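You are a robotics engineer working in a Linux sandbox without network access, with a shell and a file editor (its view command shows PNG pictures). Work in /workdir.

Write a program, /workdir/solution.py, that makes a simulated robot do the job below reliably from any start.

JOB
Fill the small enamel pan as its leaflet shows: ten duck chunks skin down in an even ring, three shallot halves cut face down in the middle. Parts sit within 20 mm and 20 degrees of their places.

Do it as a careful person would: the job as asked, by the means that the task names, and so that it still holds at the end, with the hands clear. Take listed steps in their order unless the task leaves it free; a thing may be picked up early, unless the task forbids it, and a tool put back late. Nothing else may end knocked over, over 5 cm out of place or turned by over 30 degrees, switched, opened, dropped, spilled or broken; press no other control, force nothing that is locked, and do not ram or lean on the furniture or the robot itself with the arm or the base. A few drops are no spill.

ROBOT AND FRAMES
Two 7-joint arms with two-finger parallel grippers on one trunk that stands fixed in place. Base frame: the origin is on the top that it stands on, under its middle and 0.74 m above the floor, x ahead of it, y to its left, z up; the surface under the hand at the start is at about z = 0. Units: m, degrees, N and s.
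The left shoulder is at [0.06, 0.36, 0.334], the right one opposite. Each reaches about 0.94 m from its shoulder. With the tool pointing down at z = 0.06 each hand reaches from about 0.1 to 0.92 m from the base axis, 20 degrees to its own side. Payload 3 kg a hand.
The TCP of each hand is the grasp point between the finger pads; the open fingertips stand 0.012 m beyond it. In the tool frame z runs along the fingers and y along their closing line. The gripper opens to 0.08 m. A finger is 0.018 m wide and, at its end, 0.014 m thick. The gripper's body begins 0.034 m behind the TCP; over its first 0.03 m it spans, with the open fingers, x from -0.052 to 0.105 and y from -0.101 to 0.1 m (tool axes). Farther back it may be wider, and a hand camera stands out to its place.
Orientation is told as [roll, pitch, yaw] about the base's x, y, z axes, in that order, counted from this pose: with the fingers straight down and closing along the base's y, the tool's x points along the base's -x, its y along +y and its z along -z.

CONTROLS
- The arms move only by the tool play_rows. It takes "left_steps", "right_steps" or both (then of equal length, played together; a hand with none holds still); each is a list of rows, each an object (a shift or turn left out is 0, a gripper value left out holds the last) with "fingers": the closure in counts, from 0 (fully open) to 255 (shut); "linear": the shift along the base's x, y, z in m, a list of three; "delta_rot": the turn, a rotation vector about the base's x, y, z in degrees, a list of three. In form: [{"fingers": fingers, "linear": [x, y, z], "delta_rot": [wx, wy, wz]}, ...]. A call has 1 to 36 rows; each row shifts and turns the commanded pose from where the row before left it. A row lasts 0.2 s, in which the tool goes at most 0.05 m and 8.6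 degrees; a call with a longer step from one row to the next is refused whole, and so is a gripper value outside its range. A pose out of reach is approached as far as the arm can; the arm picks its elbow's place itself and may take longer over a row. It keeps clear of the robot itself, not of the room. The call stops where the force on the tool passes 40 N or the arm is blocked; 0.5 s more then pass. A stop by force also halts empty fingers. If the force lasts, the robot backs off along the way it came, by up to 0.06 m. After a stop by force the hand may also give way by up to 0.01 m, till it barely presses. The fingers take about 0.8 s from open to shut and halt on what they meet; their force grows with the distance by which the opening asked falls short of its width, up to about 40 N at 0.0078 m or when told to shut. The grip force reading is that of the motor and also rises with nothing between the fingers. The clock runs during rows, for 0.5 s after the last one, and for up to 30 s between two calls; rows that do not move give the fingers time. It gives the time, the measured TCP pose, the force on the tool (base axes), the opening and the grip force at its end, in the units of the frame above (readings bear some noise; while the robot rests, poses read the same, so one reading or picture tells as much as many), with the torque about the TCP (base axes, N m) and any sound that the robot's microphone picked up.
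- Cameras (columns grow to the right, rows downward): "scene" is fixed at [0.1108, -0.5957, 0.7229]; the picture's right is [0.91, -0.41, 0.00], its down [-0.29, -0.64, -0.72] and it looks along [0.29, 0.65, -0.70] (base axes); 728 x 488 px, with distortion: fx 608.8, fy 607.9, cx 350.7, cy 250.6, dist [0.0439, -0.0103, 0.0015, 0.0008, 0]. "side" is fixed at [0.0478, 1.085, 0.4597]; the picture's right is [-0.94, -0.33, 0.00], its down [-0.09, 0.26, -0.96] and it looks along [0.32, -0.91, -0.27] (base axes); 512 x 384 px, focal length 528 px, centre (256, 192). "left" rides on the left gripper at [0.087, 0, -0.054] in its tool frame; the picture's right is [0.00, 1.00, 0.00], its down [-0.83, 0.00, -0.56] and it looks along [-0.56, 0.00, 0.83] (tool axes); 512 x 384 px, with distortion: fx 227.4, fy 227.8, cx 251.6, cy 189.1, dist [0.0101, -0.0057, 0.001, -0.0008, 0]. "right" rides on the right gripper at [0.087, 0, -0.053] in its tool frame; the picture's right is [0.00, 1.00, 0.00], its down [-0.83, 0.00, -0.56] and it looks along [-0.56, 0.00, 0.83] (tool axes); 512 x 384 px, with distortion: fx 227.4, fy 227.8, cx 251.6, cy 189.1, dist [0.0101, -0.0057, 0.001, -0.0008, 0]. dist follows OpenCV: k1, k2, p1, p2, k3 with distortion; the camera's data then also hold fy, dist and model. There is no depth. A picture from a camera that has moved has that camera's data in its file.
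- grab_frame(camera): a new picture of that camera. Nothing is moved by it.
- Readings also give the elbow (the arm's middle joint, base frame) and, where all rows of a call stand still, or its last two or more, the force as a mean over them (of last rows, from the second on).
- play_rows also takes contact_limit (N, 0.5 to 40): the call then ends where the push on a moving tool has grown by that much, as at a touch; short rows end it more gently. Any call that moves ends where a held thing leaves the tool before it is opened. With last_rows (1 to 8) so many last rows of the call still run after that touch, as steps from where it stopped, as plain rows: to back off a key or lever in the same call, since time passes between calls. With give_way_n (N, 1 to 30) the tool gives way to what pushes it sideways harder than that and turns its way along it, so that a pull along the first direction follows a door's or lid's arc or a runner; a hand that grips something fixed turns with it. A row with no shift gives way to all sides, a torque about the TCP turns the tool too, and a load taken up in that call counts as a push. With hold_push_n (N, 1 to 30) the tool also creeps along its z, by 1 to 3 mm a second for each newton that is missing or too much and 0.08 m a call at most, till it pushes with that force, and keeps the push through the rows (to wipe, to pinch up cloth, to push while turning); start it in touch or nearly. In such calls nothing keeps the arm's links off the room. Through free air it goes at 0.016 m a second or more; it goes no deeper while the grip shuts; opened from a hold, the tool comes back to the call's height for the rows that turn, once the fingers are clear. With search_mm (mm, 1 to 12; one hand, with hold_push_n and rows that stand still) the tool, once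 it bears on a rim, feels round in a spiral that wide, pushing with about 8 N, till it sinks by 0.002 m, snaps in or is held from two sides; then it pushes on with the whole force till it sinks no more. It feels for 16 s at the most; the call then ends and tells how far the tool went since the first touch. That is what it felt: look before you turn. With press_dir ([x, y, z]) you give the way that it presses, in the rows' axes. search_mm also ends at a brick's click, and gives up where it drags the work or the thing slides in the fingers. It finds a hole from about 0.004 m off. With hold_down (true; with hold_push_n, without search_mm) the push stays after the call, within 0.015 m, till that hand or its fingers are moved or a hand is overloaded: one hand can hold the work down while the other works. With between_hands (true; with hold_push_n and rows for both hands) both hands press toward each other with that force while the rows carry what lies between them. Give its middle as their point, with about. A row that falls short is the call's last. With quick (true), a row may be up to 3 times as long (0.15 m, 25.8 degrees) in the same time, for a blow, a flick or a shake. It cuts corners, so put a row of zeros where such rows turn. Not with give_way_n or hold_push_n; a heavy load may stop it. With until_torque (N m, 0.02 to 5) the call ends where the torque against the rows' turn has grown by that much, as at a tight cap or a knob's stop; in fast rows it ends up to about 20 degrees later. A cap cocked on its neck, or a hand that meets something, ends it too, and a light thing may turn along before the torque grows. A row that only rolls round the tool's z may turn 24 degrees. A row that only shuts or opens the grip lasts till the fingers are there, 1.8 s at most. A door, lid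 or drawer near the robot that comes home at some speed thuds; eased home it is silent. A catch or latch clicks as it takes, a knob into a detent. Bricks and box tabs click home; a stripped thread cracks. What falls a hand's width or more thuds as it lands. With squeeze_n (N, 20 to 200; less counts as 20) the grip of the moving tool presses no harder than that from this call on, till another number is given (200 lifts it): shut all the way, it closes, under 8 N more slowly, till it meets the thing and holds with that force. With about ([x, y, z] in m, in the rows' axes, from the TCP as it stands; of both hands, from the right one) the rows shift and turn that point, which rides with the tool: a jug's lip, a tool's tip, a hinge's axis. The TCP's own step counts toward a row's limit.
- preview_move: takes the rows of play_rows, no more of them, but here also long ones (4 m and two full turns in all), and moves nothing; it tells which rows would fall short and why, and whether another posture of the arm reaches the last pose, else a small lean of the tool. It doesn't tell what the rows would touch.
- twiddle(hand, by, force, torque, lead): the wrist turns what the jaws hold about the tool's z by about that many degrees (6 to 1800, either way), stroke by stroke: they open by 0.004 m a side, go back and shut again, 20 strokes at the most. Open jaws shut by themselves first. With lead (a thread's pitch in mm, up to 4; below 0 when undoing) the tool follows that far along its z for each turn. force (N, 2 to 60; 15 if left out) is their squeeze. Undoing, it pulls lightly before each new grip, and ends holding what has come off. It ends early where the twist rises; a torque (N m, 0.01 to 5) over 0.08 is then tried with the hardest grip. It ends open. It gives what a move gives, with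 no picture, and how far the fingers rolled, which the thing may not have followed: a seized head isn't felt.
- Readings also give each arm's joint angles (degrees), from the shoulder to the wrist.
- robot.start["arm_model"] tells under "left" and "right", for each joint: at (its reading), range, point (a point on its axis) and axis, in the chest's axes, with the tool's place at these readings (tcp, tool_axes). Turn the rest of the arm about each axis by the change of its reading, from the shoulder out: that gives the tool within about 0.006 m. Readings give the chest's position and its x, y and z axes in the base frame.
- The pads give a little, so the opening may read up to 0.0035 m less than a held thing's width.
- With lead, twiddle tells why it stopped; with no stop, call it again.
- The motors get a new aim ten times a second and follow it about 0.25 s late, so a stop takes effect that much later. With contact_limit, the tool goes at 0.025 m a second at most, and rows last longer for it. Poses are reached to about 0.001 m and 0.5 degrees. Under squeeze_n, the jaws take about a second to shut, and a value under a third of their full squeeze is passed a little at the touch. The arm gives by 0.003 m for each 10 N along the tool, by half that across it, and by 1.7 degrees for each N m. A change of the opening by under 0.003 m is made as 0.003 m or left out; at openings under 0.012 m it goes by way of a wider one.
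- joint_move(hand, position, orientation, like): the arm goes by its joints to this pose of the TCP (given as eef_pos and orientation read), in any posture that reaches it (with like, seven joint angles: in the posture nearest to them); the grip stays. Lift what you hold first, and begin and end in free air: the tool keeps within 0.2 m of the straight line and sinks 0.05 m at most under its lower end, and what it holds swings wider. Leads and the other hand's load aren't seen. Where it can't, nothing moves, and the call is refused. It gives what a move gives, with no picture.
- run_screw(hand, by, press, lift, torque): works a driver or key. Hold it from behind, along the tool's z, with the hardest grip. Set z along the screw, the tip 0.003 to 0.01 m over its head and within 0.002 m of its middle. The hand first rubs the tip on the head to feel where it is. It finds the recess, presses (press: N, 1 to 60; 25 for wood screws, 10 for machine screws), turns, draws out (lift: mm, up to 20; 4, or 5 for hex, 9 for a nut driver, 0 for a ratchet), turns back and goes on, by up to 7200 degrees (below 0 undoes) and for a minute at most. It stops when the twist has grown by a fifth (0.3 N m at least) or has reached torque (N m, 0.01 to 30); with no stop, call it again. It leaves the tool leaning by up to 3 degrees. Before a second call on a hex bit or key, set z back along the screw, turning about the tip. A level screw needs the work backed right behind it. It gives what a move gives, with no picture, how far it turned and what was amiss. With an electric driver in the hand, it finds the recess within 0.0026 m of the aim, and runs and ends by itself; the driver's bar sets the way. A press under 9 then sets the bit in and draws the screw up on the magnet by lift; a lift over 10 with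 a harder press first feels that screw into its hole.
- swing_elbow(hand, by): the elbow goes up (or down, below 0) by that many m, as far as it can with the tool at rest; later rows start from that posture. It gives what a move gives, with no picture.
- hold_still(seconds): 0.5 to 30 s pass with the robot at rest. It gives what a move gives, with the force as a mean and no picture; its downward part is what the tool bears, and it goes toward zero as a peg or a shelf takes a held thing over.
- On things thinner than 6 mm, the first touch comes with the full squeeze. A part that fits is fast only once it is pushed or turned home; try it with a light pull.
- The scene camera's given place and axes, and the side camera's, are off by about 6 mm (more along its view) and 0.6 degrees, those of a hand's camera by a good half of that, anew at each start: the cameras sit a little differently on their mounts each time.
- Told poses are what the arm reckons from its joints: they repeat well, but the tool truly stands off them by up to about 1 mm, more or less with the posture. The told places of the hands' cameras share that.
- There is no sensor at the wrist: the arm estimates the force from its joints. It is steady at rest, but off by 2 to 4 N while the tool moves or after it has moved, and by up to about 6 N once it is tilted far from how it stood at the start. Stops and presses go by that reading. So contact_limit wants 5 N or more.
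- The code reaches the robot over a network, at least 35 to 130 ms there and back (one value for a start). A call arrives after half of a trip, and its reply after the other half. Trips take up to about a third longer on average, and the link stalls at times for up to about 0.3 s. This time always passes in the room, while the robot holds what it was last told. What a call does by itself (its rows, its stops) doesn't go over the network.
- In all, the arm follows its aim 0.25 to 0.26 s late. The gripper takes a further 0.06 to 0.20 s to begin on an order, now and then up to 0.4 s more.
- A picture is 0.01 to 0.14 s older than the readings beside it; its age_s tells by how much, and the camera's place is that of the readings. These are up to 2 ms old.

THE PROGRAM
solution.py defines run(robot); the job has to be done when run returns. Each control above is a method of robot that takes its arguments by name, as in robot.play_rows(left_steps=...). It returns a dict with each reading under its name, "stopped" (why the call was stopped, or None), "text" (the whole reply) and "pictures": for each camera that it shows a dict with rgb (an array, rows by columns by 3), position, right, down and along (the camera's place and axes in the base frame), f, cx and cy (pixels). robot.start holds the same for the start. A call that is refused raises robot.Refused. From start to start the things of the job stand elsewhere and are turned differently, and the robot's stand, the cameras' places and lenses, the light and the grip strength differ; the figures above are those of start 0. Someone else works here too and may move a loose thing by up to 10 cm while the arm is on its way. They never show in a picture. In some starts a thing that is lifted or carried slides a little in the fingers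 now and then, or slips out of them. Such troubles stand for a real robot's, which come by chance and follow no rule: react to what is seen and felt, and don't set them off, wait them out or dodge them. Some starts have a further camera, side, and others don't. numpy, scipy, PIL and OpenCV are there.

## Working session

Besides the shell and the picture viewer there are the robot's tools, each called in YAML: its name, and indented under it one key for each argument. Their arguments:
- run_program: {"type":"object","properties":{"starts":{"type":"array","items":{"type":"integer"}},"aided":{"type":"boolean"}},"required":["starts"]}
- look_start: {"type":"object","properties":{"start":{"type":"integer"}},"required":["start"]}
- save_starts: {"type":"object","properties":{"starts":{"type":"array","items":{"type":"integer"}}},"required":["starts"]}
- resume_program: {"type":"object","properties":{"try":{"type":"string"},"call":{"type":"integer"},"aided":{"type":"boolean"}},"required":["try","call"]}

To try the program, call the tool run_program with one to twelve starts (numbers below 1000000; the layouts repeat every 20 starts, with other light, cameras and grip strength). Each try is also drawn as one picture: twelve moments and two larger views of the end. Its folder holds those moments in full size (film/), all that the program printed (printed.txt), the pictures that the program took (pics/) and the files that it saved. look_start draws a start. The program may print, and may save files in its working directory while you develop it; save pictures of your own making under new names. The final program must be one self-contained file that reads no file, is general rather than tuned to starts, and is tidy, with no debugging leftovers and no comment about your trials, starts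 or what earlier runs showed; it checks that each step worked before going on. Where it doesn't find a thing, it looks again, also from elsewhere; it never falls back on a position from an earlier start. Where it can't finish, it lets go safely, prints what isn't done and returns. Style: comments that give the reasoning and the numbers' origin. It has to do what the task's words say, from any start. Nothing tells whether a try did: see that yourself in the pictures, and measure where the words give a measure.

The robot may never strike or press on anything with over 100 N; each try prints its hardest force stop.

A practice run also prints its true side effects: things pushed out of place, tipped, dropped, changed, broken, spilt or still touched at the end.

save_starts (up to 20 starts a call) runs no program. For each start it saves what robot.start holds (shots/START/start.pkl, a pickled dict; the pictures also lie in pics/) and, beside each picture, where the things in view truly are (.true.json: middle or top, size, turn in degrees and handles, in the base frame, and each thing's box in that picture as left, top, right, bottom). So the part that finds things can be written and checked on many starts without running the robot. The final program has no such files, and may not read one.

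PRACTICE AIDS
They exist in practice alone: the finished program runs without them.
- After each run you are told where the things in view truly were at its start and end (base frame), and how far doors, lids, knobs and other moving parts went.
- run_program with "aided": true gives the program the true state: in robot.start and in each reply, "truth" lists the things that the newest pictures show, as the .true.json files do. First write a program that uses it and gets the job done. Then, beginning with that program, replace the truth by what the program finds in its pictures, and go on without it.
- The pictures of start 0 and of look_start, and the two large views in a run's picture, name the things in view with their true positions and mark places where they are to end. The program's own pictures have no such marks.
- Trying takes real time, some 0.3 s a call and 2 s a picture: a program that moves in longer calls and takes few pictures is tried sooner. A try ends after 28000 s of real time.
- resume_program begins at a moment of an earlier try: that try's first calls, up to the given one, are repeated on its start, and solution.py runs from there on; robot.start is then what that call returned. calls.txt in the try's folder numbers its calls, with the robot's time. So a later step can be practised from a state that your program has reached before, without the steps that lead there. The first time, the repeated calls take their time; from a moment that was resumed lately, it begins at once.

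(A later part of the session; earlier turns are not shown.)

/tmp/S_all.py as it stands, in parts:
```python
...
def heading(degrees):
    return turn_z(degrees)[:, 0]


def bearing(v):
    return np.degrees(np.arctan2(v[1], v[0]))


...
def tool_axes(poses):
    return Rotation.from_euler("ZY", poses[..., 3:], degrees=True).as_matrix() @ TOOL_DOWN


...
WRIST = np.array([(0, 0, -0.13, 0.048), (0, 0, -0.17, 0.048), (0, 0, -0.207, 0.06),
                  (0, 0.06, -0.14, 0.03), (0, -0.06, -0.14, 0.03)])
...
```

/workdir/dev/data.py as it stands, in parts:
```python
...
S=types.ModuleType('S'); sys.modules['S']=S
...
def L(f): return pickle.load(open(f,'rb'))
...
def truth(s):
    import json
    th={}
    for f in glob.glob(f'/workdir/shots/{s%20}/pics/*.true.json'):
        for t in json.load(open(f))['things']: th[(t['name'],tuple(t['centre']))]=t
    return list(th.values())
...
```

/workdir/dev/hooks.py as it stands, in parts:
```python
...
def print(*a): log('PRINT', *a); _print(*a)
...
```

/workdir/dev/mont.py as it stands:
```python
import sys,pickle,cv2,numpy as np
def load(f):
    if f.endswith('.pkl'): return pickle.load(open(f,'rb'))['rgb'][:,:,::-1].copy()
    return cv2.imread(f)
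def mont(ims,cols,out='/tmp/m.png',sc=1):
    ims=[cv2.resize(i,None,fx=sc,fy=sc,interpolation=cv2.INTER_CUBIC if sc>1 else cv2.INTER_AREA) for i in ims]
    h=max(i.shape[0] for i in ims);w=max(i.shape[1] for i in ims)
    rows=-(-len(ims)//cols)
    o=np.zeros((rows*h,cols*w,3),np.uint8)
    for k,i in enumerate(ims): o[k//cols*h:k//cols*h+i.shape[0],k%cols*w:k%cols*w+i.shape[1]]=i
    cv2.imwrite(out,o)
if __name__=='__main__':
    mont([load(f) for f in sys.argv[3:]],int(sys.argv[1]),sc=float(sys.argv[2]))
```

```bash
cd /workdir && ls runs/013_start28 | head -30; ls runs/013_start28/film; cat dev/kin.py dev/base_probe.py dev/data.py; cat runs/013_start28/log.txt | cut -c1-330 | tail -70
```

```text
calls.txt
film
film.png
log.txt
pics
printed.txt
scene024.pkl
solution.py
v000.pkl
v001.pkl
v002.pkl
v003.pkl
v004.pkl
v005.pkl
v006.pkl
v007.pkl
v008.pkl
v009.pkl
v010.pkl
v011.pkl
v012.pkl
v013.pkl
v014.pkl
v015.pkl
v016.pkl
v017.pkl
v018.pkl
v019.pkl
v020.pkl
v021.pkl
00_0s.png
01_22s.png
02_55s.png
03_78s.png
04_146s.png
05_193s.png
06_259s.png
07_322s.png
08_405s.png
09_510s.png
10_629s.png
11_765s.png
import sys; sys.path.insert(0,'/workdir/dev')
from data import *
from scipy.spatial.transform import Rotation as Rot
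class Kin:
    def __init__(s,start,h):
        m=start['arm_model'][h]; s.at=np.radians(m['at']); s.rg=np.radians(m['range']); s.p=np.array(m['point'])+start['chest position']; s.a=np.array(m['axis']); s.a/=np.linalg.norm(s.a,axis=1,keepdims=True)
        s.tcp=np.array(m['tcp'])+start['chest position']; s.R=np.array(m['tool_axes']).T
    def fk(s,q):
        R=np.eye(3); t=np.zeros(3); P=[];A=[]
        for i in range(7):
            P.append(R@s.p[i]+t); A.append(R@s.a[i]); Ri=S.turn(s.a[i]*(q[i]-s.at[i])); t=t+R@(s.p[i]-Ri@s.p[i]); R=R@Ri
        x=R@s.tcp+t; P=np.array(P);A=np.array(A)
        return x,R@s.R,np.vstack([np.cross(A,x-P).T,A.T]),P
    def follow(s,q,a,b,null=None):
        for p in S.between(a,b,0.015,3):
            for _ in range(3):
                x,R,J,P=s.fk(q); e=np.r_[p[:3]-x,Rot.from_matrix(S.tool_axes(p)@R.T).as_rotvec()]
                Ji=J.T@np.linalg.inv(J@J.T+1e-5*np.eye(6)); q=q+Ji@e
                if null: q=q+(np.eye(7)-Ji@J)@null(q)
        return q
if __name__=='__main__':
    import re
    st=L('/workdir/shots/1/start.pkl'); k=Kin(st,'left'); rows=[eval('['+l.split('] [')[1].split(']')[0]+']') for l in open('/workdir/runs/009_start1/log.txt') if l.startswith('left')]
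    for i in range(1,12):
        q=k.follow(np.radians(rows[i-1]),S.SURVEY[i-1],S.SURVEY[i]); print(np.round(np.degrees(q)),np.round(rows[i]))

import re
def sweep(arm, yaw, pitch, az, z=0.028):
    rs = np.arange(0.33, 0.10, -0.008)
    base = np.array([0.06, 0.36, 0]); poses = np.array([[*(base + r * heading(az) + z * UP), yaw, pitch] for r in rs])
    poses[:, 3] = arm.unwound(poses[12:13])[0, 3]
    first = [r for r in arm.rows([poses[0] * [1, 1, 0, 1, 0] + [0, 0, .15, 0, 0], poses[0]], 0.5, 60) if r is not STILL]
    rows = first + [{'linear': d[:3].tolist()} for d in np.diff(poses, axis=0)]
    t = arm.robot.preview_move(**{arm.name + '_steps': rows[:36]})['text']
    m = re.search(r'\(row (\d+): ([^;]*)', t)
    if not m: return 0.1, 'ok', poses[0, 3]
    k = int(m.group(1)) - len(first)
    return (rs[k - 1] if k > 0 else 0.4), m.group(2).replace('the arm would meet the ', '').replace(' at its end (1 is at the shoulder)', ''), poses[0, 3]
def run(robot):
    L, R = Arm(robot, 'left'), Arm(robot, 'right'); L.retire(); R.retire(); out = []
    O = [(y, p) for y in (0, 180) for p in (-28, -16, 0, 16, 36, 48)] + [(y, p) for y in (90, -90) for p in (-28, 0, 28)]
    L.move(np.array([0.38, 0.2, 0.3, -45, 0]))
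    for az in (-50, -15):
        for y, p in O: out.append(('own', 0, az, y, p, 0.028, *sweep(L, y, p, az)))
    L.retire()
    R.move(np.array([0.36, 0.05, 0.3, 80, 0]))
    for a in (36, 60, 90, 120):
        L.move(np.array([0.06 + 0.37 * np.cos(np.radians(a)), 0.36 + 0.37 * np.sin(np.radians(a)), 0.42, a - 6, 0]))
        L.read(robot.joint_move(hand='left', position=L.pose[:3].tolist(), orientation=[0, 0, wrap(a - 6)], like=[-a] + REST_JOINTS[1:]))
        log(a, L.reply['left_joint angles'], L.reply['left_elbow'])
        for az in (-50, -15):
            for y, p in O: out.append(('cross', a, az, y, p, 0.028, *sweep(R, y, p, az)))
            for z in (0.1, 0.2, 0.3):
                for y in (0, 90, 180): out.append(('cross', a, az, y, 0, z, *sweep(R, y, 0, az, z)))
    pickle.dump(out, open('sweeps.pkl', 'wb'))
import sys,pickle,glob,os,time,numpy as np,cv2
sys.path.insert(0,'/workdir/dev')
from mont import mont
import types
S=types.ModuleType('S'); sys.modules['S']=S
src=''.join(open(f).read() for f in sorted(glob.glob('/workdir/src/*.py')))
open('/tmp/S_all.py','w').write(src)
exec(compile(src,'/tmp/S_all.py','exec'),S.__dict__)
def L(f): return pickle.load(open(f,'rb'))
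STARTS=[0,1,2,4,8,10,11,12,16,18]
def views(s,cal=True,close=False):
    d=f'/workdir/runs/006_start{s}'
    out={}
    for h in 'lr':
        vs=[S.View(L(f'{d}/{h}{i}.pkl'),0.08,np.zeros(6)) for i in range(7)]
        if cal:
            f=f'/tmp/mount_{s}{h}.npy'
            if not os.path.exists(f): np.save(f,S.calibrate(vs))
            m=np.load(f)
            if close: vs=[S.View(L(f),0.08,np.zeros(6)) for f in sorted(glob.glob(f'{d}/{h}c*.pkl'))]
            for v in vs: v.remount(m)
        out[h]=vs
    return out
def truth(s):
    import json
    th={}
    for f in glob.glob(f'/workdir/shots/{s%20}/pics/*.true.json'):
        for t in json.load(open(f))['things']: th[(t['name'],tuple(t['centre']))]=t
    return list(th.values())
def survey(d):
    out={}
    for h in 'lr':
        vs=[S.View(L(f'/workdir/runs/{d}/{h}{i}.pkl'),0.08,np.zeros(6)) for i in range(12)]
        f=f'/tmp/mount_{d}{h}.npy'
        if not os.path.exists(f):
            t=time.time(); m=S.calibrate(vs); np.save(f,m)
        for v in vs: v.remount(np.load(f))
        out[h]=vs
    return out
def hcol(h,top=0.16):
    return cv2.applyColorMap(np.clip(h/top*255,0,255).astype(np.uint8),cv2.COLORMAP_TURBO)[::-1,::-1].copy()
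[502|331] PLAN v53 left chunk tip1 pan0 cost 0.65 open 0.045 [399, 278, 28, -184, -16] [4, 10, 67] -> [435, 317, 30, -80, 48] [5, 8, 43] [0. 0.] elbow 0.58
[511|335]   see v53 OK chunk [-1, -1, 0] [0, 0, -2] m2.7 ERR [0, 0, 0] 2
[518|338]   lower 0.0002 [0.0, -1.0, 1.7] 0.0451  [31, 17, -14, 152, 16, 28, -185]
[519|338]   shut 0.0294 [31, 17, -14, 152, 16, 28, -185]
[532|346]   lower 0.0011 [0.6, -5.9, 1.3] 0.0294  [39, 28, -17, 139, -41, 52, -21]
[536|349]   see v54 OK chunk [1, 2, 0] [0, 0, 2] m3.0 ERR [1, 0, 0] 0
[536|350] PLAN v55 left chunk tip0 pan1 cost -0.44 open 0.038 [436, 317, 32, 12, 0] [6, 30, 78] -> [320, 46, 28, -36, 0] [5, 17, 105] [0.03 0.01] elbow 0.58
[543|353]   see v55 OK chunk [0, 1, 0] [0, 0, 0] m2.8 ERR [1, 1, 0] 0
[549|355]   lower -0.0004 [1.1, -0.7, 2.8] 0.0375  [22, 17, -9, 157, 26, 7, -1]
[551|356]   shut 0.0223 [22, 17, -10, 157, 26, 7, -1]
[560|362]   lower 0.0008 [-0.2, 0.2, 1.2] 0.0223 touch [55, 20, -3, 152, 6, 8, 11]
[564|365]   see v57 OK chunk [1, -1, 0] [0, 0, 1] m2.1 ERR [2, -1, 0] 1
[564|367] PLAN v58 left chunk tip1 pan0 cost 0.35 open 0.045 [257, -87, 28, -14, -16] [4, 24, 75] -> [257, -100, 30, -20, 48] [5, 8, 59] [0.13 0.  ] elbow 0.60
[569|368]   see v58 OK chunk [2, 0, 0] [0, 0, -2] m2.7 ERR [2, 1, 0] 2
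[575|371]   lower 0.0006 [2.9, 0.2, 4.0] 0.0453  [89, 29, -24, 141, -31, 3, 84]
[577|371]   shut 0.0294 [89, 29, -24, 141, -31, 3, 84]
[587|378]   lower 0.0003 [-0.9, -3.7, 0.6] 0.0294  [49, 43, 9, 105, 22, 73, 23]
[591|380]   see v59 OK chunk [-3, 2, 0] [0, 0, 0] m3.7 ERR [2, 0, 0] 3
[591|381] PLAN v60 left chunk tip0 pan1 cost -0.50 open 0.038 [256, -98, 32, -110, 0] [6, 30, 78] -> [431, 84, 28, -108, 0] [4, 17, 39] [0. 0.] elbow 0.51
[597|384]   see v60 OK chunk [0, 0, 0] [0, 0, 0] m3.3 ERR [2, 0, 0] 3
[604|386]   lower 0.0006 [-0.2, -1.1, 2.6] 0.0384  [53, 27, 11, 135, -16, 19, -31]
[606|387]   shut 0.0223 [53, 27, 11, 135, -16, 19, -31]
[614|394]   lower 0.0013 [0.8, 0.0, 2.7] 0.0223 touch [30, 24, 5, 142, -9, 14, -64]
[619|397]   see v62 OK chunk [1, -1, 0] [0, 0, 0] m2.8 ERR [1, 0, 0] 0
[619|400]   unreachable [289, 331, 28, -180, -20] [435, 303, 30, -80, 44] left hand would fall short: row 4, 5, 8, 9, 11 (row 4: joint 4, 7 at its end (1 is at the shoulder); short by 0.036 m and 9.0 degrees; another posture of the arm reaches the last pose)
[619|400]   unreachable [289, 331, 28, -180, -20] [289, 331, 28, -180, -20] left hand would fall short: row 4, 5 (row 4: joint 4, 7 at its end (1 is at the shoulder); short by 0.036 m and 9.0 degrees; another posture of the arm reaches the last pose)
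[632|406]   retire left [-35, -34, -1, 138, -1, 76, -6]
[632|407]   unreachable [215, 332, 28, 188, -16] [298, -95, 30, 40, 48] right hand would fall short: row 6, 7, 10 (row 6: the arm would meet the other arm; short by 0.068 m and 15.0 degrees; another posture of the arm reaches the last pose)
[632|408]   unreachable [215, 332, 28, 188, -16] [215, 332, 28, 188, -16] right hand would fall short: row 6, 7 (row 6: the arm would meet the other arm; short by 0.068 m and 15.0 degrees; another posture of the arm reaches the last pose)
[632|411]   unreachable [250, 280, 28, 6, -20] [243, 278, 30, -20, 44] right hand would fall short: row 7, 8, 9, 10 (row 7: the arm would meet the other arm; short by 0.0 m and 11.0 degrees; another posture of the arm reaches the last pose)
[632|412]   unreachable [250, 280, 28, 6, -20] [250, 280, 28, 6, -20] right hand would fall short: row 7, 8 (row 7: the arm would meet the other arm; short by 0.0 m and 11.0 degrees; no clear posture reaches the last pose from here; it does with the tool turned by [-2.0
[632|414] PLAN v63 right chunk tip1 pan0 cost 1.17 open 0.045 [289, 331, 28, 180, -16] [4, 14, 93] -> [431, -107, 30, 120, 48] [5, 9, 36] [0.48 0.  ] elbow 0.58
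[644|418]   see v63 OK chunk [-2, 1, 0] [0, 0, 4] m3.0 ERR [-1, 1, 0] 4
[651|421]   lower -0.0004 [0.6, 0.1, 0.2] 0.0453  [43, 69, 40, 68, -27, 61, -106]
[652|422]   shut 0.0294 [43, 69, 40, 68, -27, 61, -106]
[665|431]   lower 0.0011 [-2.0, 0.6, 2.1] 0.0294  [28, 33, 20, 129, -67, 64, -18]
[669|434]   see v64 OK chunk [0, 1, 0] [0, 0, 0] m3.4 ERR [-2, 1, 0] 2
[669|436] PLAN v65 right chunk tip0 pan1 cost -0.48 open 0.038 [430, -105, 32, 30, 0] [6, 22, 71] -> [293, 127, 28, 73, 0] [5, 17, 97] [0. 0.] elbow 0.39
[676|439]   see v65 OK chunk [1, 1, 0] [0, 0, -4] m3.5 ERR [-1, 2, 0] 2
[682|441]   lower -0.0006 [-0.6, -0.2, -0.4] 0.0384  [20, 23, 11, 144, -19, 14, 22]
[684|442]   shut 0.0223 [20, 23, 11, 144, -19, 14, 22]
[694|450]   lower 0.0006 [-0.8, -0.2, 0.4] 0.0223  [38, 35, 24, 126, -32, 25, 14]
[698|452]   see v67 OK chunk [-1, 0, 0] [0, 0, 4] m2.6 ERR [-1, 1, 0] 3
[709|459]   retire right [-35, -34, -1, 138, -1, 76, -5]
[709|460]   unreachable [250, 280, 28, 6, -16] [243, 278, 30, -20, 48] right hand would fall short: row 6, 7, 8 (row 6: the arm would meet the other arm; short by 0.0 m and 7.0 degrees; another posture of the arm reaches the last pose)
[709|461]   unreachable [250, 280, 28, 6, -16] [250, 280, 28, 6, -16] right hand would fall short: row 6, 7 (row 6: the arm would meet the other arm; short by 0.0 m and 7.0 degrees; no clear posture reaches the last pose from here; it does with the tool turned by [-2.0,
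[709|464]   unreachable [215, 332, 28, 188, -16] [298, -95, 30, 40, 48] right hand would fall short: row 5, 6, 9 (row 5: the arm would meet the other arm; short by 0.07 m and 16.0 degrees; another posture of the arm reaches the last pose)
[709|465]   unreachable [215, 332, 28, 188, -16] [215, 332, 28, 188, -16] right hand would fall short: row 5, 6 (row 5: the arm would meet the other arm; short by 0.07 m and 16.0 degrees; another posture of the arm reaches the last pose)
[709|466] PLAN v68 right chunk tip0 pan0 cost 1.51 open 0.040 [250, 280, 31, 96, 0] [5, 30, 64] -> [252, 280, 31, 100, 0] [9, 29, 68] [0. 0.] elbow 0.55
[719|469]   see v68 OK chunk [0, 1, 0] [0, 0, 0] m2.9 ERR [0, 2, 0] 2
[726|472]   lower 0.0002 [-0.7, 0.8, 0.9] 0.0403  [41, 55, 37, 95, -44, 46, 2]
[727|473]   shut 0.0242 [41, 55, 37, 95, -44, 46, 2]
[735|478]   lower 0.0008 [-0.1, 1.2, 1.6] 0.0242  [41, 55, 37, 95, -43, 46, -2]
[739|481]   see v69 OK chunk [0, -1, 0] [0, 0, 0] m3.0 ERR [-1, 1, 0] 1
[743|484] PRINT Looking again: the right hand did not arrive (None).
[744|485] PRINT Looking again: the right hand did not arrive (None).
[746|486] PRINT Looking again: the right hand did not arrive (None).
[747|487] PRINT Looking again: the right hand did not arrive (None).
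[749|488] PRINT Looking again: the right hand did not arrive (None).
[751|489] PRINT Looking again: the right hand did not arrive (None).
[752|490] PRINT Looking again: the right hand did not arrive (None).
[754|491] PRINT Looking again: the right hand did not arrive (None).
[756|492] PRINT Looking again: the right hand did not arrive (None).
[757|492] PRINT Looking again: the right hand did not arrive (None).
[759|494] PRINT Looking again: the right hand did not arrive (None).
[760|494] PRINT Looking again: the right hand did not arrive (None).
[762|496] PRINT Looking again: the right hand did not arrive (None).
[764|496] PRINT Looking again: the right hand did not arrive (None).
[765|497] PRINT Not done: the right hand did not arrive (None).
[765|497] PRINT Not done: 3 of the 10 chunk places in the pan are not seen to be filled.
```

View /workdir/start0/pics/000_scene.png

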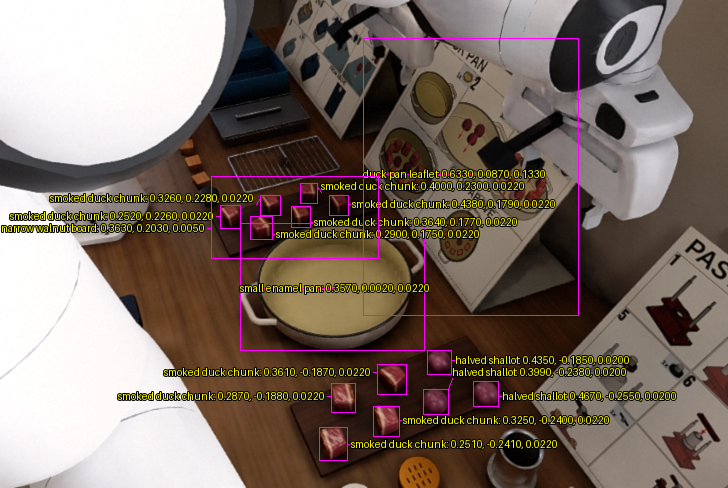

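View /workdir/runs/013_start28/film.png

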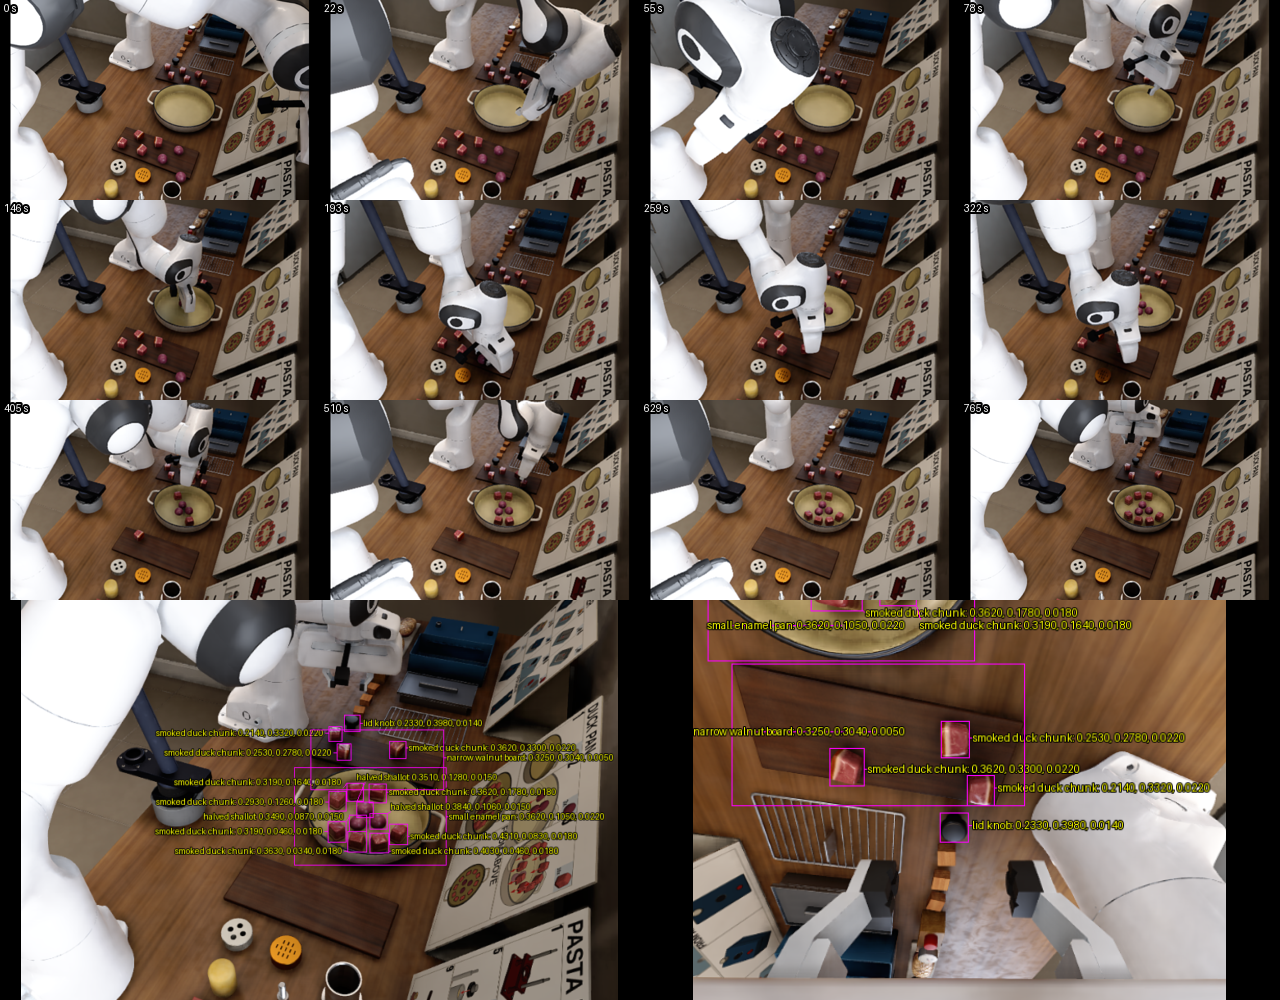

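```bash
cd /workdir && python3 - <<'P'
import sys; sys.path.insert(0,'dev')
from data import *
st=L('shots/1/start.pkl')
for h in ('left','right'):
    m=st['arm_model'][h]
    for k in m: print(h,k,np.round(m[k],3).tolist())
# distance of all parts from bases in all 20 layouts
for s in range(20):
    t=truth(s); o=[]
    for u in t:
        if 'chunk' in u['name'] or 'shallot' in u['name']:
            c=np.array(u['centre']); r=np.hypot(c[0]-.06,abs(c[1])-.36)
            if r<0.235: o.append((u['name'][7:9],int(c[0]*1000),int(c[1]*1000),int(r*1000),u['yaw']))
    pan=[u['centre'][:2] for u in t if 'enamel' in u['name']]
    print(s,pan,o)
P
```

```text
left at [12.28, -8.52, 4.8, 127.61, 0.82, 60.95, 16.68]
left range [[-164.0, 164.0], [-99.0, 99.0], [-164.0, 164.0], [6.0, 174.0], [-164.0, 164.0], [-33.0, 179.0], [-209.0, 119.0]]
left point [[0.06, 0.36, 0.0], [0.06, 0.36, 0.0], [0.014, 0.37, 0.312], [0.092, 0.346, 0.325], [0.452, 0.237, 0.21], [0.452, 0.237, 0.21], [0.536, 0.212, 0.103]]
left axis [[0.0, 0.0, -1.0], [0.213, 0.977, 0.0], [0.145, -0.032, -0.989], [0.293, 0.956, 0.012], [-0.837, 0.25, 0.487], [0.286, 0.958, -0.0], [0.001, -0.0, 1.0]]Traceback (most recent call last):
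  File "<stdin>", line 6, in <module>
    return _wrapfunc(a, 'round', decimals=decimals, out=out)
    return _wrapit(obj, method, *args, **kwds)
    result = getattr(arr, method)(*args, **kwds)
numpy._core._exceptions._UFuncOutputCastingError: Cannot cast ufunc 'multiply' output from dtype('float64') to dtype('bool') with casting rule 'same_kind'
```

```bash
cd /workdir && python3 - <<'P'
import sys; sys.path.insert(0,'dev')
from data import *
st=L('shots/1/start.pkl')
print(st['arm_model']['left'].keys())
for s in range(20):
    t=truth(s); o=[]
    for u in t:
        if 'chunk' in u['name'] or 'shallot' in u['name']:
            c=np.array(u['centre']); r=np.hypot(c[0]-.06,abs(c[1])-.36)
            if r<0.225: o.append((int(c[0]*1000),int(c[1]*1000),int(r*1000),int(u['yaw'])))
    pan=[u['centre'][:2] for u in t if 'enamel' in u['name']]
    n=sum('chunk' in u['name'] for u in t)
    print(s,n,pan,o)
P
```

```text
dict_keys(['at', 'range', 'point', 'axis', 'slides', 'tcp', 'tool_axes'])
0 10 [[0.357, 0.002]] []
1 10 [[0.36, 0.007]] [(237, 226, 222, 100)]
2 10 [[0.316, 0.106]] [(232, 333, 174, 97), (267, 280, 221, -83)]
3 10 [[0.347, -0.001]] [(219, -238, 200, 88)]
4 10 [[0.362, -0.008]] [(175, 211, 188, 103)]
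5 10 [[0.356, 0.1]] [(241, 325, 184, 101)]
6 10 [[0.332, -0.007]] [(184, 236, 175, 96), (245, -244, 218, 87)]
7 10 [[0.36, 0.0]] [(236, 224, 222, 99)]
8 10 [[0.362, 0.105]] [(214, 332, 156, 98), (250, 279, 206, -82)]
9 10 [[0.36, 0.0]] [(226, 216, 219, 102)]
10 10 [[0.308, 0.1]] [(182, 318, 129, 98), (219, 266, 184, -82), (256, 318, 200, 90)]
11 10 [[0.31, 0.0]] [(180, 228, 178, 97), (199, -220, 197, 86)]
12 10 [[0.344, -0.051]] [(249, -276, 206, 87)]
13 10 [[0.348, -0.002]] [(154, 234, 157, 96), (189, 181, 220, -84), (228, 232, 211, 88), (209, -221, 203, 83)]
14 10 [[0.36, 0.1]] [(219, 315, 165, 100), (257, 264, 219, -79)]
15 10 [[0.365, -0.004]] [(239, 232, 220, 100)]
16 10 [[0.36, 0.1]] [(235, 318, 179, 102)]
17 10 [[0.311, 0.096]] [(230, 334, 171, 97), (266, 281, 220, -82)]
18 10 [[0.252, 0.011]] [(199, 226, 193, 99), (188, -247, 170, 93)]
19 10 [[0.305, 0.006]] [(199, 226, 193, 99), (176, -222, 180, 84)]
```

```bash
cd /workdir && python3 - <<'P'
import sys; sys.path.insert(0,'dev')
from data import *
out=L('runs/014_start28/sweeps.pkl')
base=np.array([0.06,0.36,0])
for who,a,az,y,p,z,r,why,yy in out:
    if a not in (0,36): continue
    if r>0.35: print(who,a,az,y,p,z,'X',why); continue
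    pose=np.array([*(base+(r-0.004)*S.heading(az)+z*S.UP),y,p])
    R=S.tool_axes(pose); P=pose[:3]+np.vstack([S.PALM,S.FINGERS+np.sign(S.FINGERS)*[0,.04,0]])@R.T
    d=np.linalg.norm((P-base)[:,:2],axis=1); k=d.argmin()
    W=pose[:3]+S.WRIST[:,:3]@R.T; dw=np.linalg.norm((W-base)[:,:2],axis=1)-S.WRIST[:,3]
    print(who,a,az,y,p,z,int(r*1000),why[:28],'| d',int(d[k]*1000),'z',int(P[k,2]*1000),'az',int(S.bearing(P[k]-base)),np.round((P[k]-pose[:3])@R*1000).astype(int),'w',int(dw.min()*1000))
P
```

```text
own 0 -50 0 -28 0.028 225 robot's body | d 100 z 115 az -43 [  20  101 -110] w 104
own 0 -50 0 -16 0.028 209 robot's body | d 100 z 128 az -34 [  20  101 -110] w 105
own 0 -50 0 0 0.028 185 robot's body | d 104 z 138 az -21 [  20  101 -110] w 111
own 0 -50 0 16 0.028 185 joint 4 | d 113 z 66 az -19 [ 20 101 -34] w 144
own 0 -50 0 36 0.028 145 robot's body | d 94 z 23 az -35 [ 9 54 12] w 150
own 0 -50 0 48 0.028 145 robot's body | d 93 z 26 az -35 [ 9 54 12] w 169
own 0 -50 180 -28 0.028 153 joint 4 | d 95 z 67 az -8 [ -20 -101  -34] w 141
own 0 -50 180 -16 0.028 185 joint 4 | d 113 z 66 az -19 [ -20 -101  -34] w 144
own 0 -50 180 0 0.028 177 robot's body | d 97 z 138 az -19 [ -20 -101 -110] w 103
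own 0 -50 180 16 0.028 201 robot's body | d 92 z 128 az -33 [ -20 -101 -110] w 97
own 0 -50 180 36 0.028 225 robot's body | d 92 z 105 az -48 [ -20 -101 -110] w 95
own 0 -50 180 48 0.028 241 robot's body | d 99 z 86 az -54 [ -20 -101 -110] w 101
own 0 -50 90 -28 0.028 185 joint 4 | d 138 z 67 az -83 [-20 101 -34] w 182
own 0 -50 90 0 0.028 225 robot's body | d 155 z 138 az -74 [ -20  101 -110] w 159
own 0 -50 90 28 0.028 225 robot's body | d 109 z 115 az -67 [ -20  101 -110] w 100
own 0 -50 -90 -28 0.028 209 robot's body | d 93 z 115 az -70 [  20 -101 -110] w 85
own 0 -50 -90 0 0.028 177 robot's body | d 101 z 108 az -14 [108 -14 -80] w 113
own 0 -50 -90 28 0.028 153 robot's body | d 93 z 126 az -28 [108 -14 -54] w 152
own 0 -15 0 -28 0.028 233 robot's body | d 100 z 47 az -27 [108  14 -80] w 78
own 0 -15 0 -16 0.028 225 robot's body | d 98 z 75 az -26 [108  14 -80] w 107
own 0 -15 0 0 0.028 209 joint 4, 6 | d 99 z 108 az -23 [108  14 -80] w 145
own 0 -15 0 16 0.028 185 robot's body | d 92 z 109 az -20 [108  14 -54] w 168
own 0 -15 0 36 0.028 153 robot's body | d 92 z 135 az -15 [108  14 -54] w 176
own 0 -15 0 48 0.028 129 robot's body | d 91 z 144 az -11 [108  14 -54] w 172
own 0 -15 180 -28 0.028 153 joint 4, 7 | d 119 z 87 az -10 [-52 -18 -40] w 161
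own 0 -15 180 -16 0.028 193 joint 4, 7 | d 147 z 80 az -12 [-52 -18 -40] w 176
own 0 -15 180 0 0.028 161 robot's body | d 103 z 113 az -12 [-52 -18 -85] w 97
own 0 -15 180 16 0.028 185 robot's body | d 106 z 95 az -15 [-52 -18 -85] w 67
own 0 -15 180 36 0.028 X joint 4
own 0 -15 180 48 0.028 X joint 4, 6
own 0 -15 90 -28 0.028 193 robot's body | d 95 z 67 az -29 [-20 101 -34] w 138
own 0 -15 90 0 0.028 201 robot's body | d 95 z 138 az -19 [ -20  101 -110] w 110
own 0 -15 90 28 0.028 209 robot's body | d 97 z 125 az 0 [   0  101 -110] w 109
own 0 -15 -90 -28 0.028 209 robot's body | d 97 z 125 az 0 [   0 -101 -110] w 109
own 0 -15 -90 0 0.028 201 robot's body | d 95 z 138 az -19 [  20 -101 -110] w 110
own 0 -15 -90 28 0.028 193 robot's body | d 95 z 67 az -29 [  20 -101  -34] w 138
cross 36 -50 0 -28 0.028 217 robot's body | d 92 z 115 az -42 [  20  101 -110] w 96
cross 36 -50 0 -16 0.028 201 robot's body | d 92 z 128 az -33 [  20  101 -110] w 97
cross 36 -50 0 0 0.028 177 robot's body | d 97 z 138 az -19 [  20  101 -110] w 103
cross 36 -50 0 16 0.028 161 robot's body | d 93 z 66 az -12 [ 20 101 -34] w 122
cross 36 -50 0 36 0.028 145 robot's body | d 94 z 23 az -35 [ 9 54 12] w 150
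cross 36 -50 0 48 0.028 145 robot's body | d 93 z 26 az -35 [ 9 54 12] w 169
cross 36 -50 180 -28 0.028 153 robot's body | d 95 z 67 az -8 [ -20 -101  -34] w 141
cross 36 -50 180 -16 0.028 161 robot's body | d 93 z 66 az -12 [ -20 -101  -34] w 122
cross 36 -50 180 0 0.028 185 robot's body | d 104 z 138 az -21 [ -20 -101 -110] w 111
cross 36 -50 180 16 0.028 209 robot's body | d 100 z 128 az -34 [ -20 -101 -110] w 105
cross 36 -50 180 36 0.028 233 robot's body | d 100 z 105 az -48 [ -20 -101 -110] w 103
cross 36 -50 180 48 0.028 233 robot's body | d 91 z 86 az -54 [ -20 -101 -110] w 94
cross 36 -50 90 -28 0.028 137 robot's body | d 94 z 21 az -70 [-9 54 12] w 136
cross 36 -50 90 0 0.028 169 other arm | d 107 z 138 az -86 [ -20  101 -110] w 105
cross 36 -50 90 28 0.028 209 other arm | d 93 z 115 az -70 [ -20  101 -110] w 85
cross 36 -50 -90 -28 0.028 225 robot's body | d 109 z 115 az -67 [  20 -101 -110] w 100
cross 36 -50 -90 0 0.028 169 other arm | d 94 z 108 az -11 [108 -14 -80] w 105
cross 36 -50 -90 28 0.028 153 robot's body | d 93 z 126 az -28 [108 -14 -54] w 152
cross 36 -50 0 0 0.1 193 other arm | d 111 z 210 az -23 [  20  101 -110] w 119
cross 36 -50 90 0 0.1 193 other arm | d 127 z 210 az -80 [ -20  101 -110] w 128
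cross 36 -50 180 0 0.1 193 other arm | d 111 z 210 az -23 [ -20 -101 -110] w 119
cross 36 -50 0 0 0.2 193 other arm | d 111 z 310 az -23 [  20  101 -110] w 119
cross 36 -50 90 0 0.2 193 other arm | d 127 z 310 az -80 [ -20  101 -110] w 128
cross 36 -50 180 0 0.2 209 other arm | d 125 z 310 az -26 [ -20 -101 -110] w 134
cross 36 -50 0 0 0.3 209 other arm | d 125 z 410 az -26 [  20  101 -110] w 134
cross 36 -50 90 0 0.3 209 other arm | d 141 z 410 az -77 [ -20  101 -110] w 143
cross 36 -50 180 0 0.3 201 other arm | d 118 z 410 az -25 [ -20 -101 -110] w 126
cross 36 -15 0 -28 0.028 225 robot's body | d 92 z 47 az -28 [108  14 -80] w 70
cross 36 -15 0 -16 0.028 225 robot's body | d 98 z 75 az -26 [108  14 -80] w 107
cross 36 -15 0 0 0.028 209 robot's body | d 99 z 108 az -23 [108  14 -80] w 145
cross 36 -15 0 16 0.028 185 robot's body | d 92 z 109 az -20 [108  14 -54] w 168
cross 36 -15 0 36 0.028 153 robot's body | d 92 z 135 az -15 [108  14 -54] w 176
cross 36 -15 0 48 0.028 X the arm is stretched
cross 36 -15 180 -28 0.028 129 robot's body | d 95 z 87 az -8 [-52 -18 -40] w 137
cross 36 -15 180 -16 0.028 145 robot's body | d 99 z 80 az -10 [-52 -18 -40] w 128
cross 36 -15 180 0 0.028 153 robot's body | d 95 z 113 az -12 [-52 -18 -85] w 89
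cross 36 -15 180 16 0.028 193 other arm | d 114 z 95 az -15 [-52 -18 -85] w 75
cross 36 -15 180 36 0.028 241 robot's body | d 144 z 66 az -17 [-52 -18 -85] w 64
cross 36 -15 180 48 0.028 290 robot's body | d 181 z 86 az 0 [ -20  -72 -110] w 83
cross 36 -15 90 -28 0.028 193 robot's body | d 95 z 67 az -29 [-20 101 -34] w 138
cross 36 -15 90 0 0.028 201 robot's body | d 95 z 138 az -19 [ -20  101 -110] w 110
cross 36 -15 90 28 0.028 X the arm is stretched
cross 36 -15 -90 -28 0.028 X the arm is stretched
cross 36 -15 -90 0 0.028 201 robot's body | d 95 z 138 az -19 [  20 -101 -110] w 110
cross 36 -15 -90 28 0.028 193 robot's body | d 95 z 67 az -29 [  20 -101  -34] w 138
cross 36 -15 0 0 0.1 217 other arm | d 107 z 180 az -22 [108  14 -80] w 153
cross 36 -15 90 0 0.1 217 other arm | d 111 z 210 az -18 [ -20  101 -110] w 126
cross 36 -15 180 0 0.1 201 other arm | d 143 z 185 az -13 [-52 -18 -85] w 137
cross 36 -15 0 0 0.2 209 other arm | d 99 z 280 az -23 [108  14 -80] w 145
cross 36 -15 90 0 0.2 217 other arm | d 111 z 310 az -18 [ -20  101 -110] w 126
cross 36 -15 180 0 0.2 201 other arm | d 143 z 285 az -13 [-52 -18 -85] w 137
cross 36 -15 0 0 0.3 225 other arm | d 114 z 380 az -22 [108  14 -80] w 161
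cross 36 -15 90 0 0.3 217 other arm | d 111 z 410 az -18 [ -20  101 -110] w 126
cross 36 -15 180 0 0.3 169 other arm | d 111 z 385 az -12 [-52 -18 -85] w 105
```

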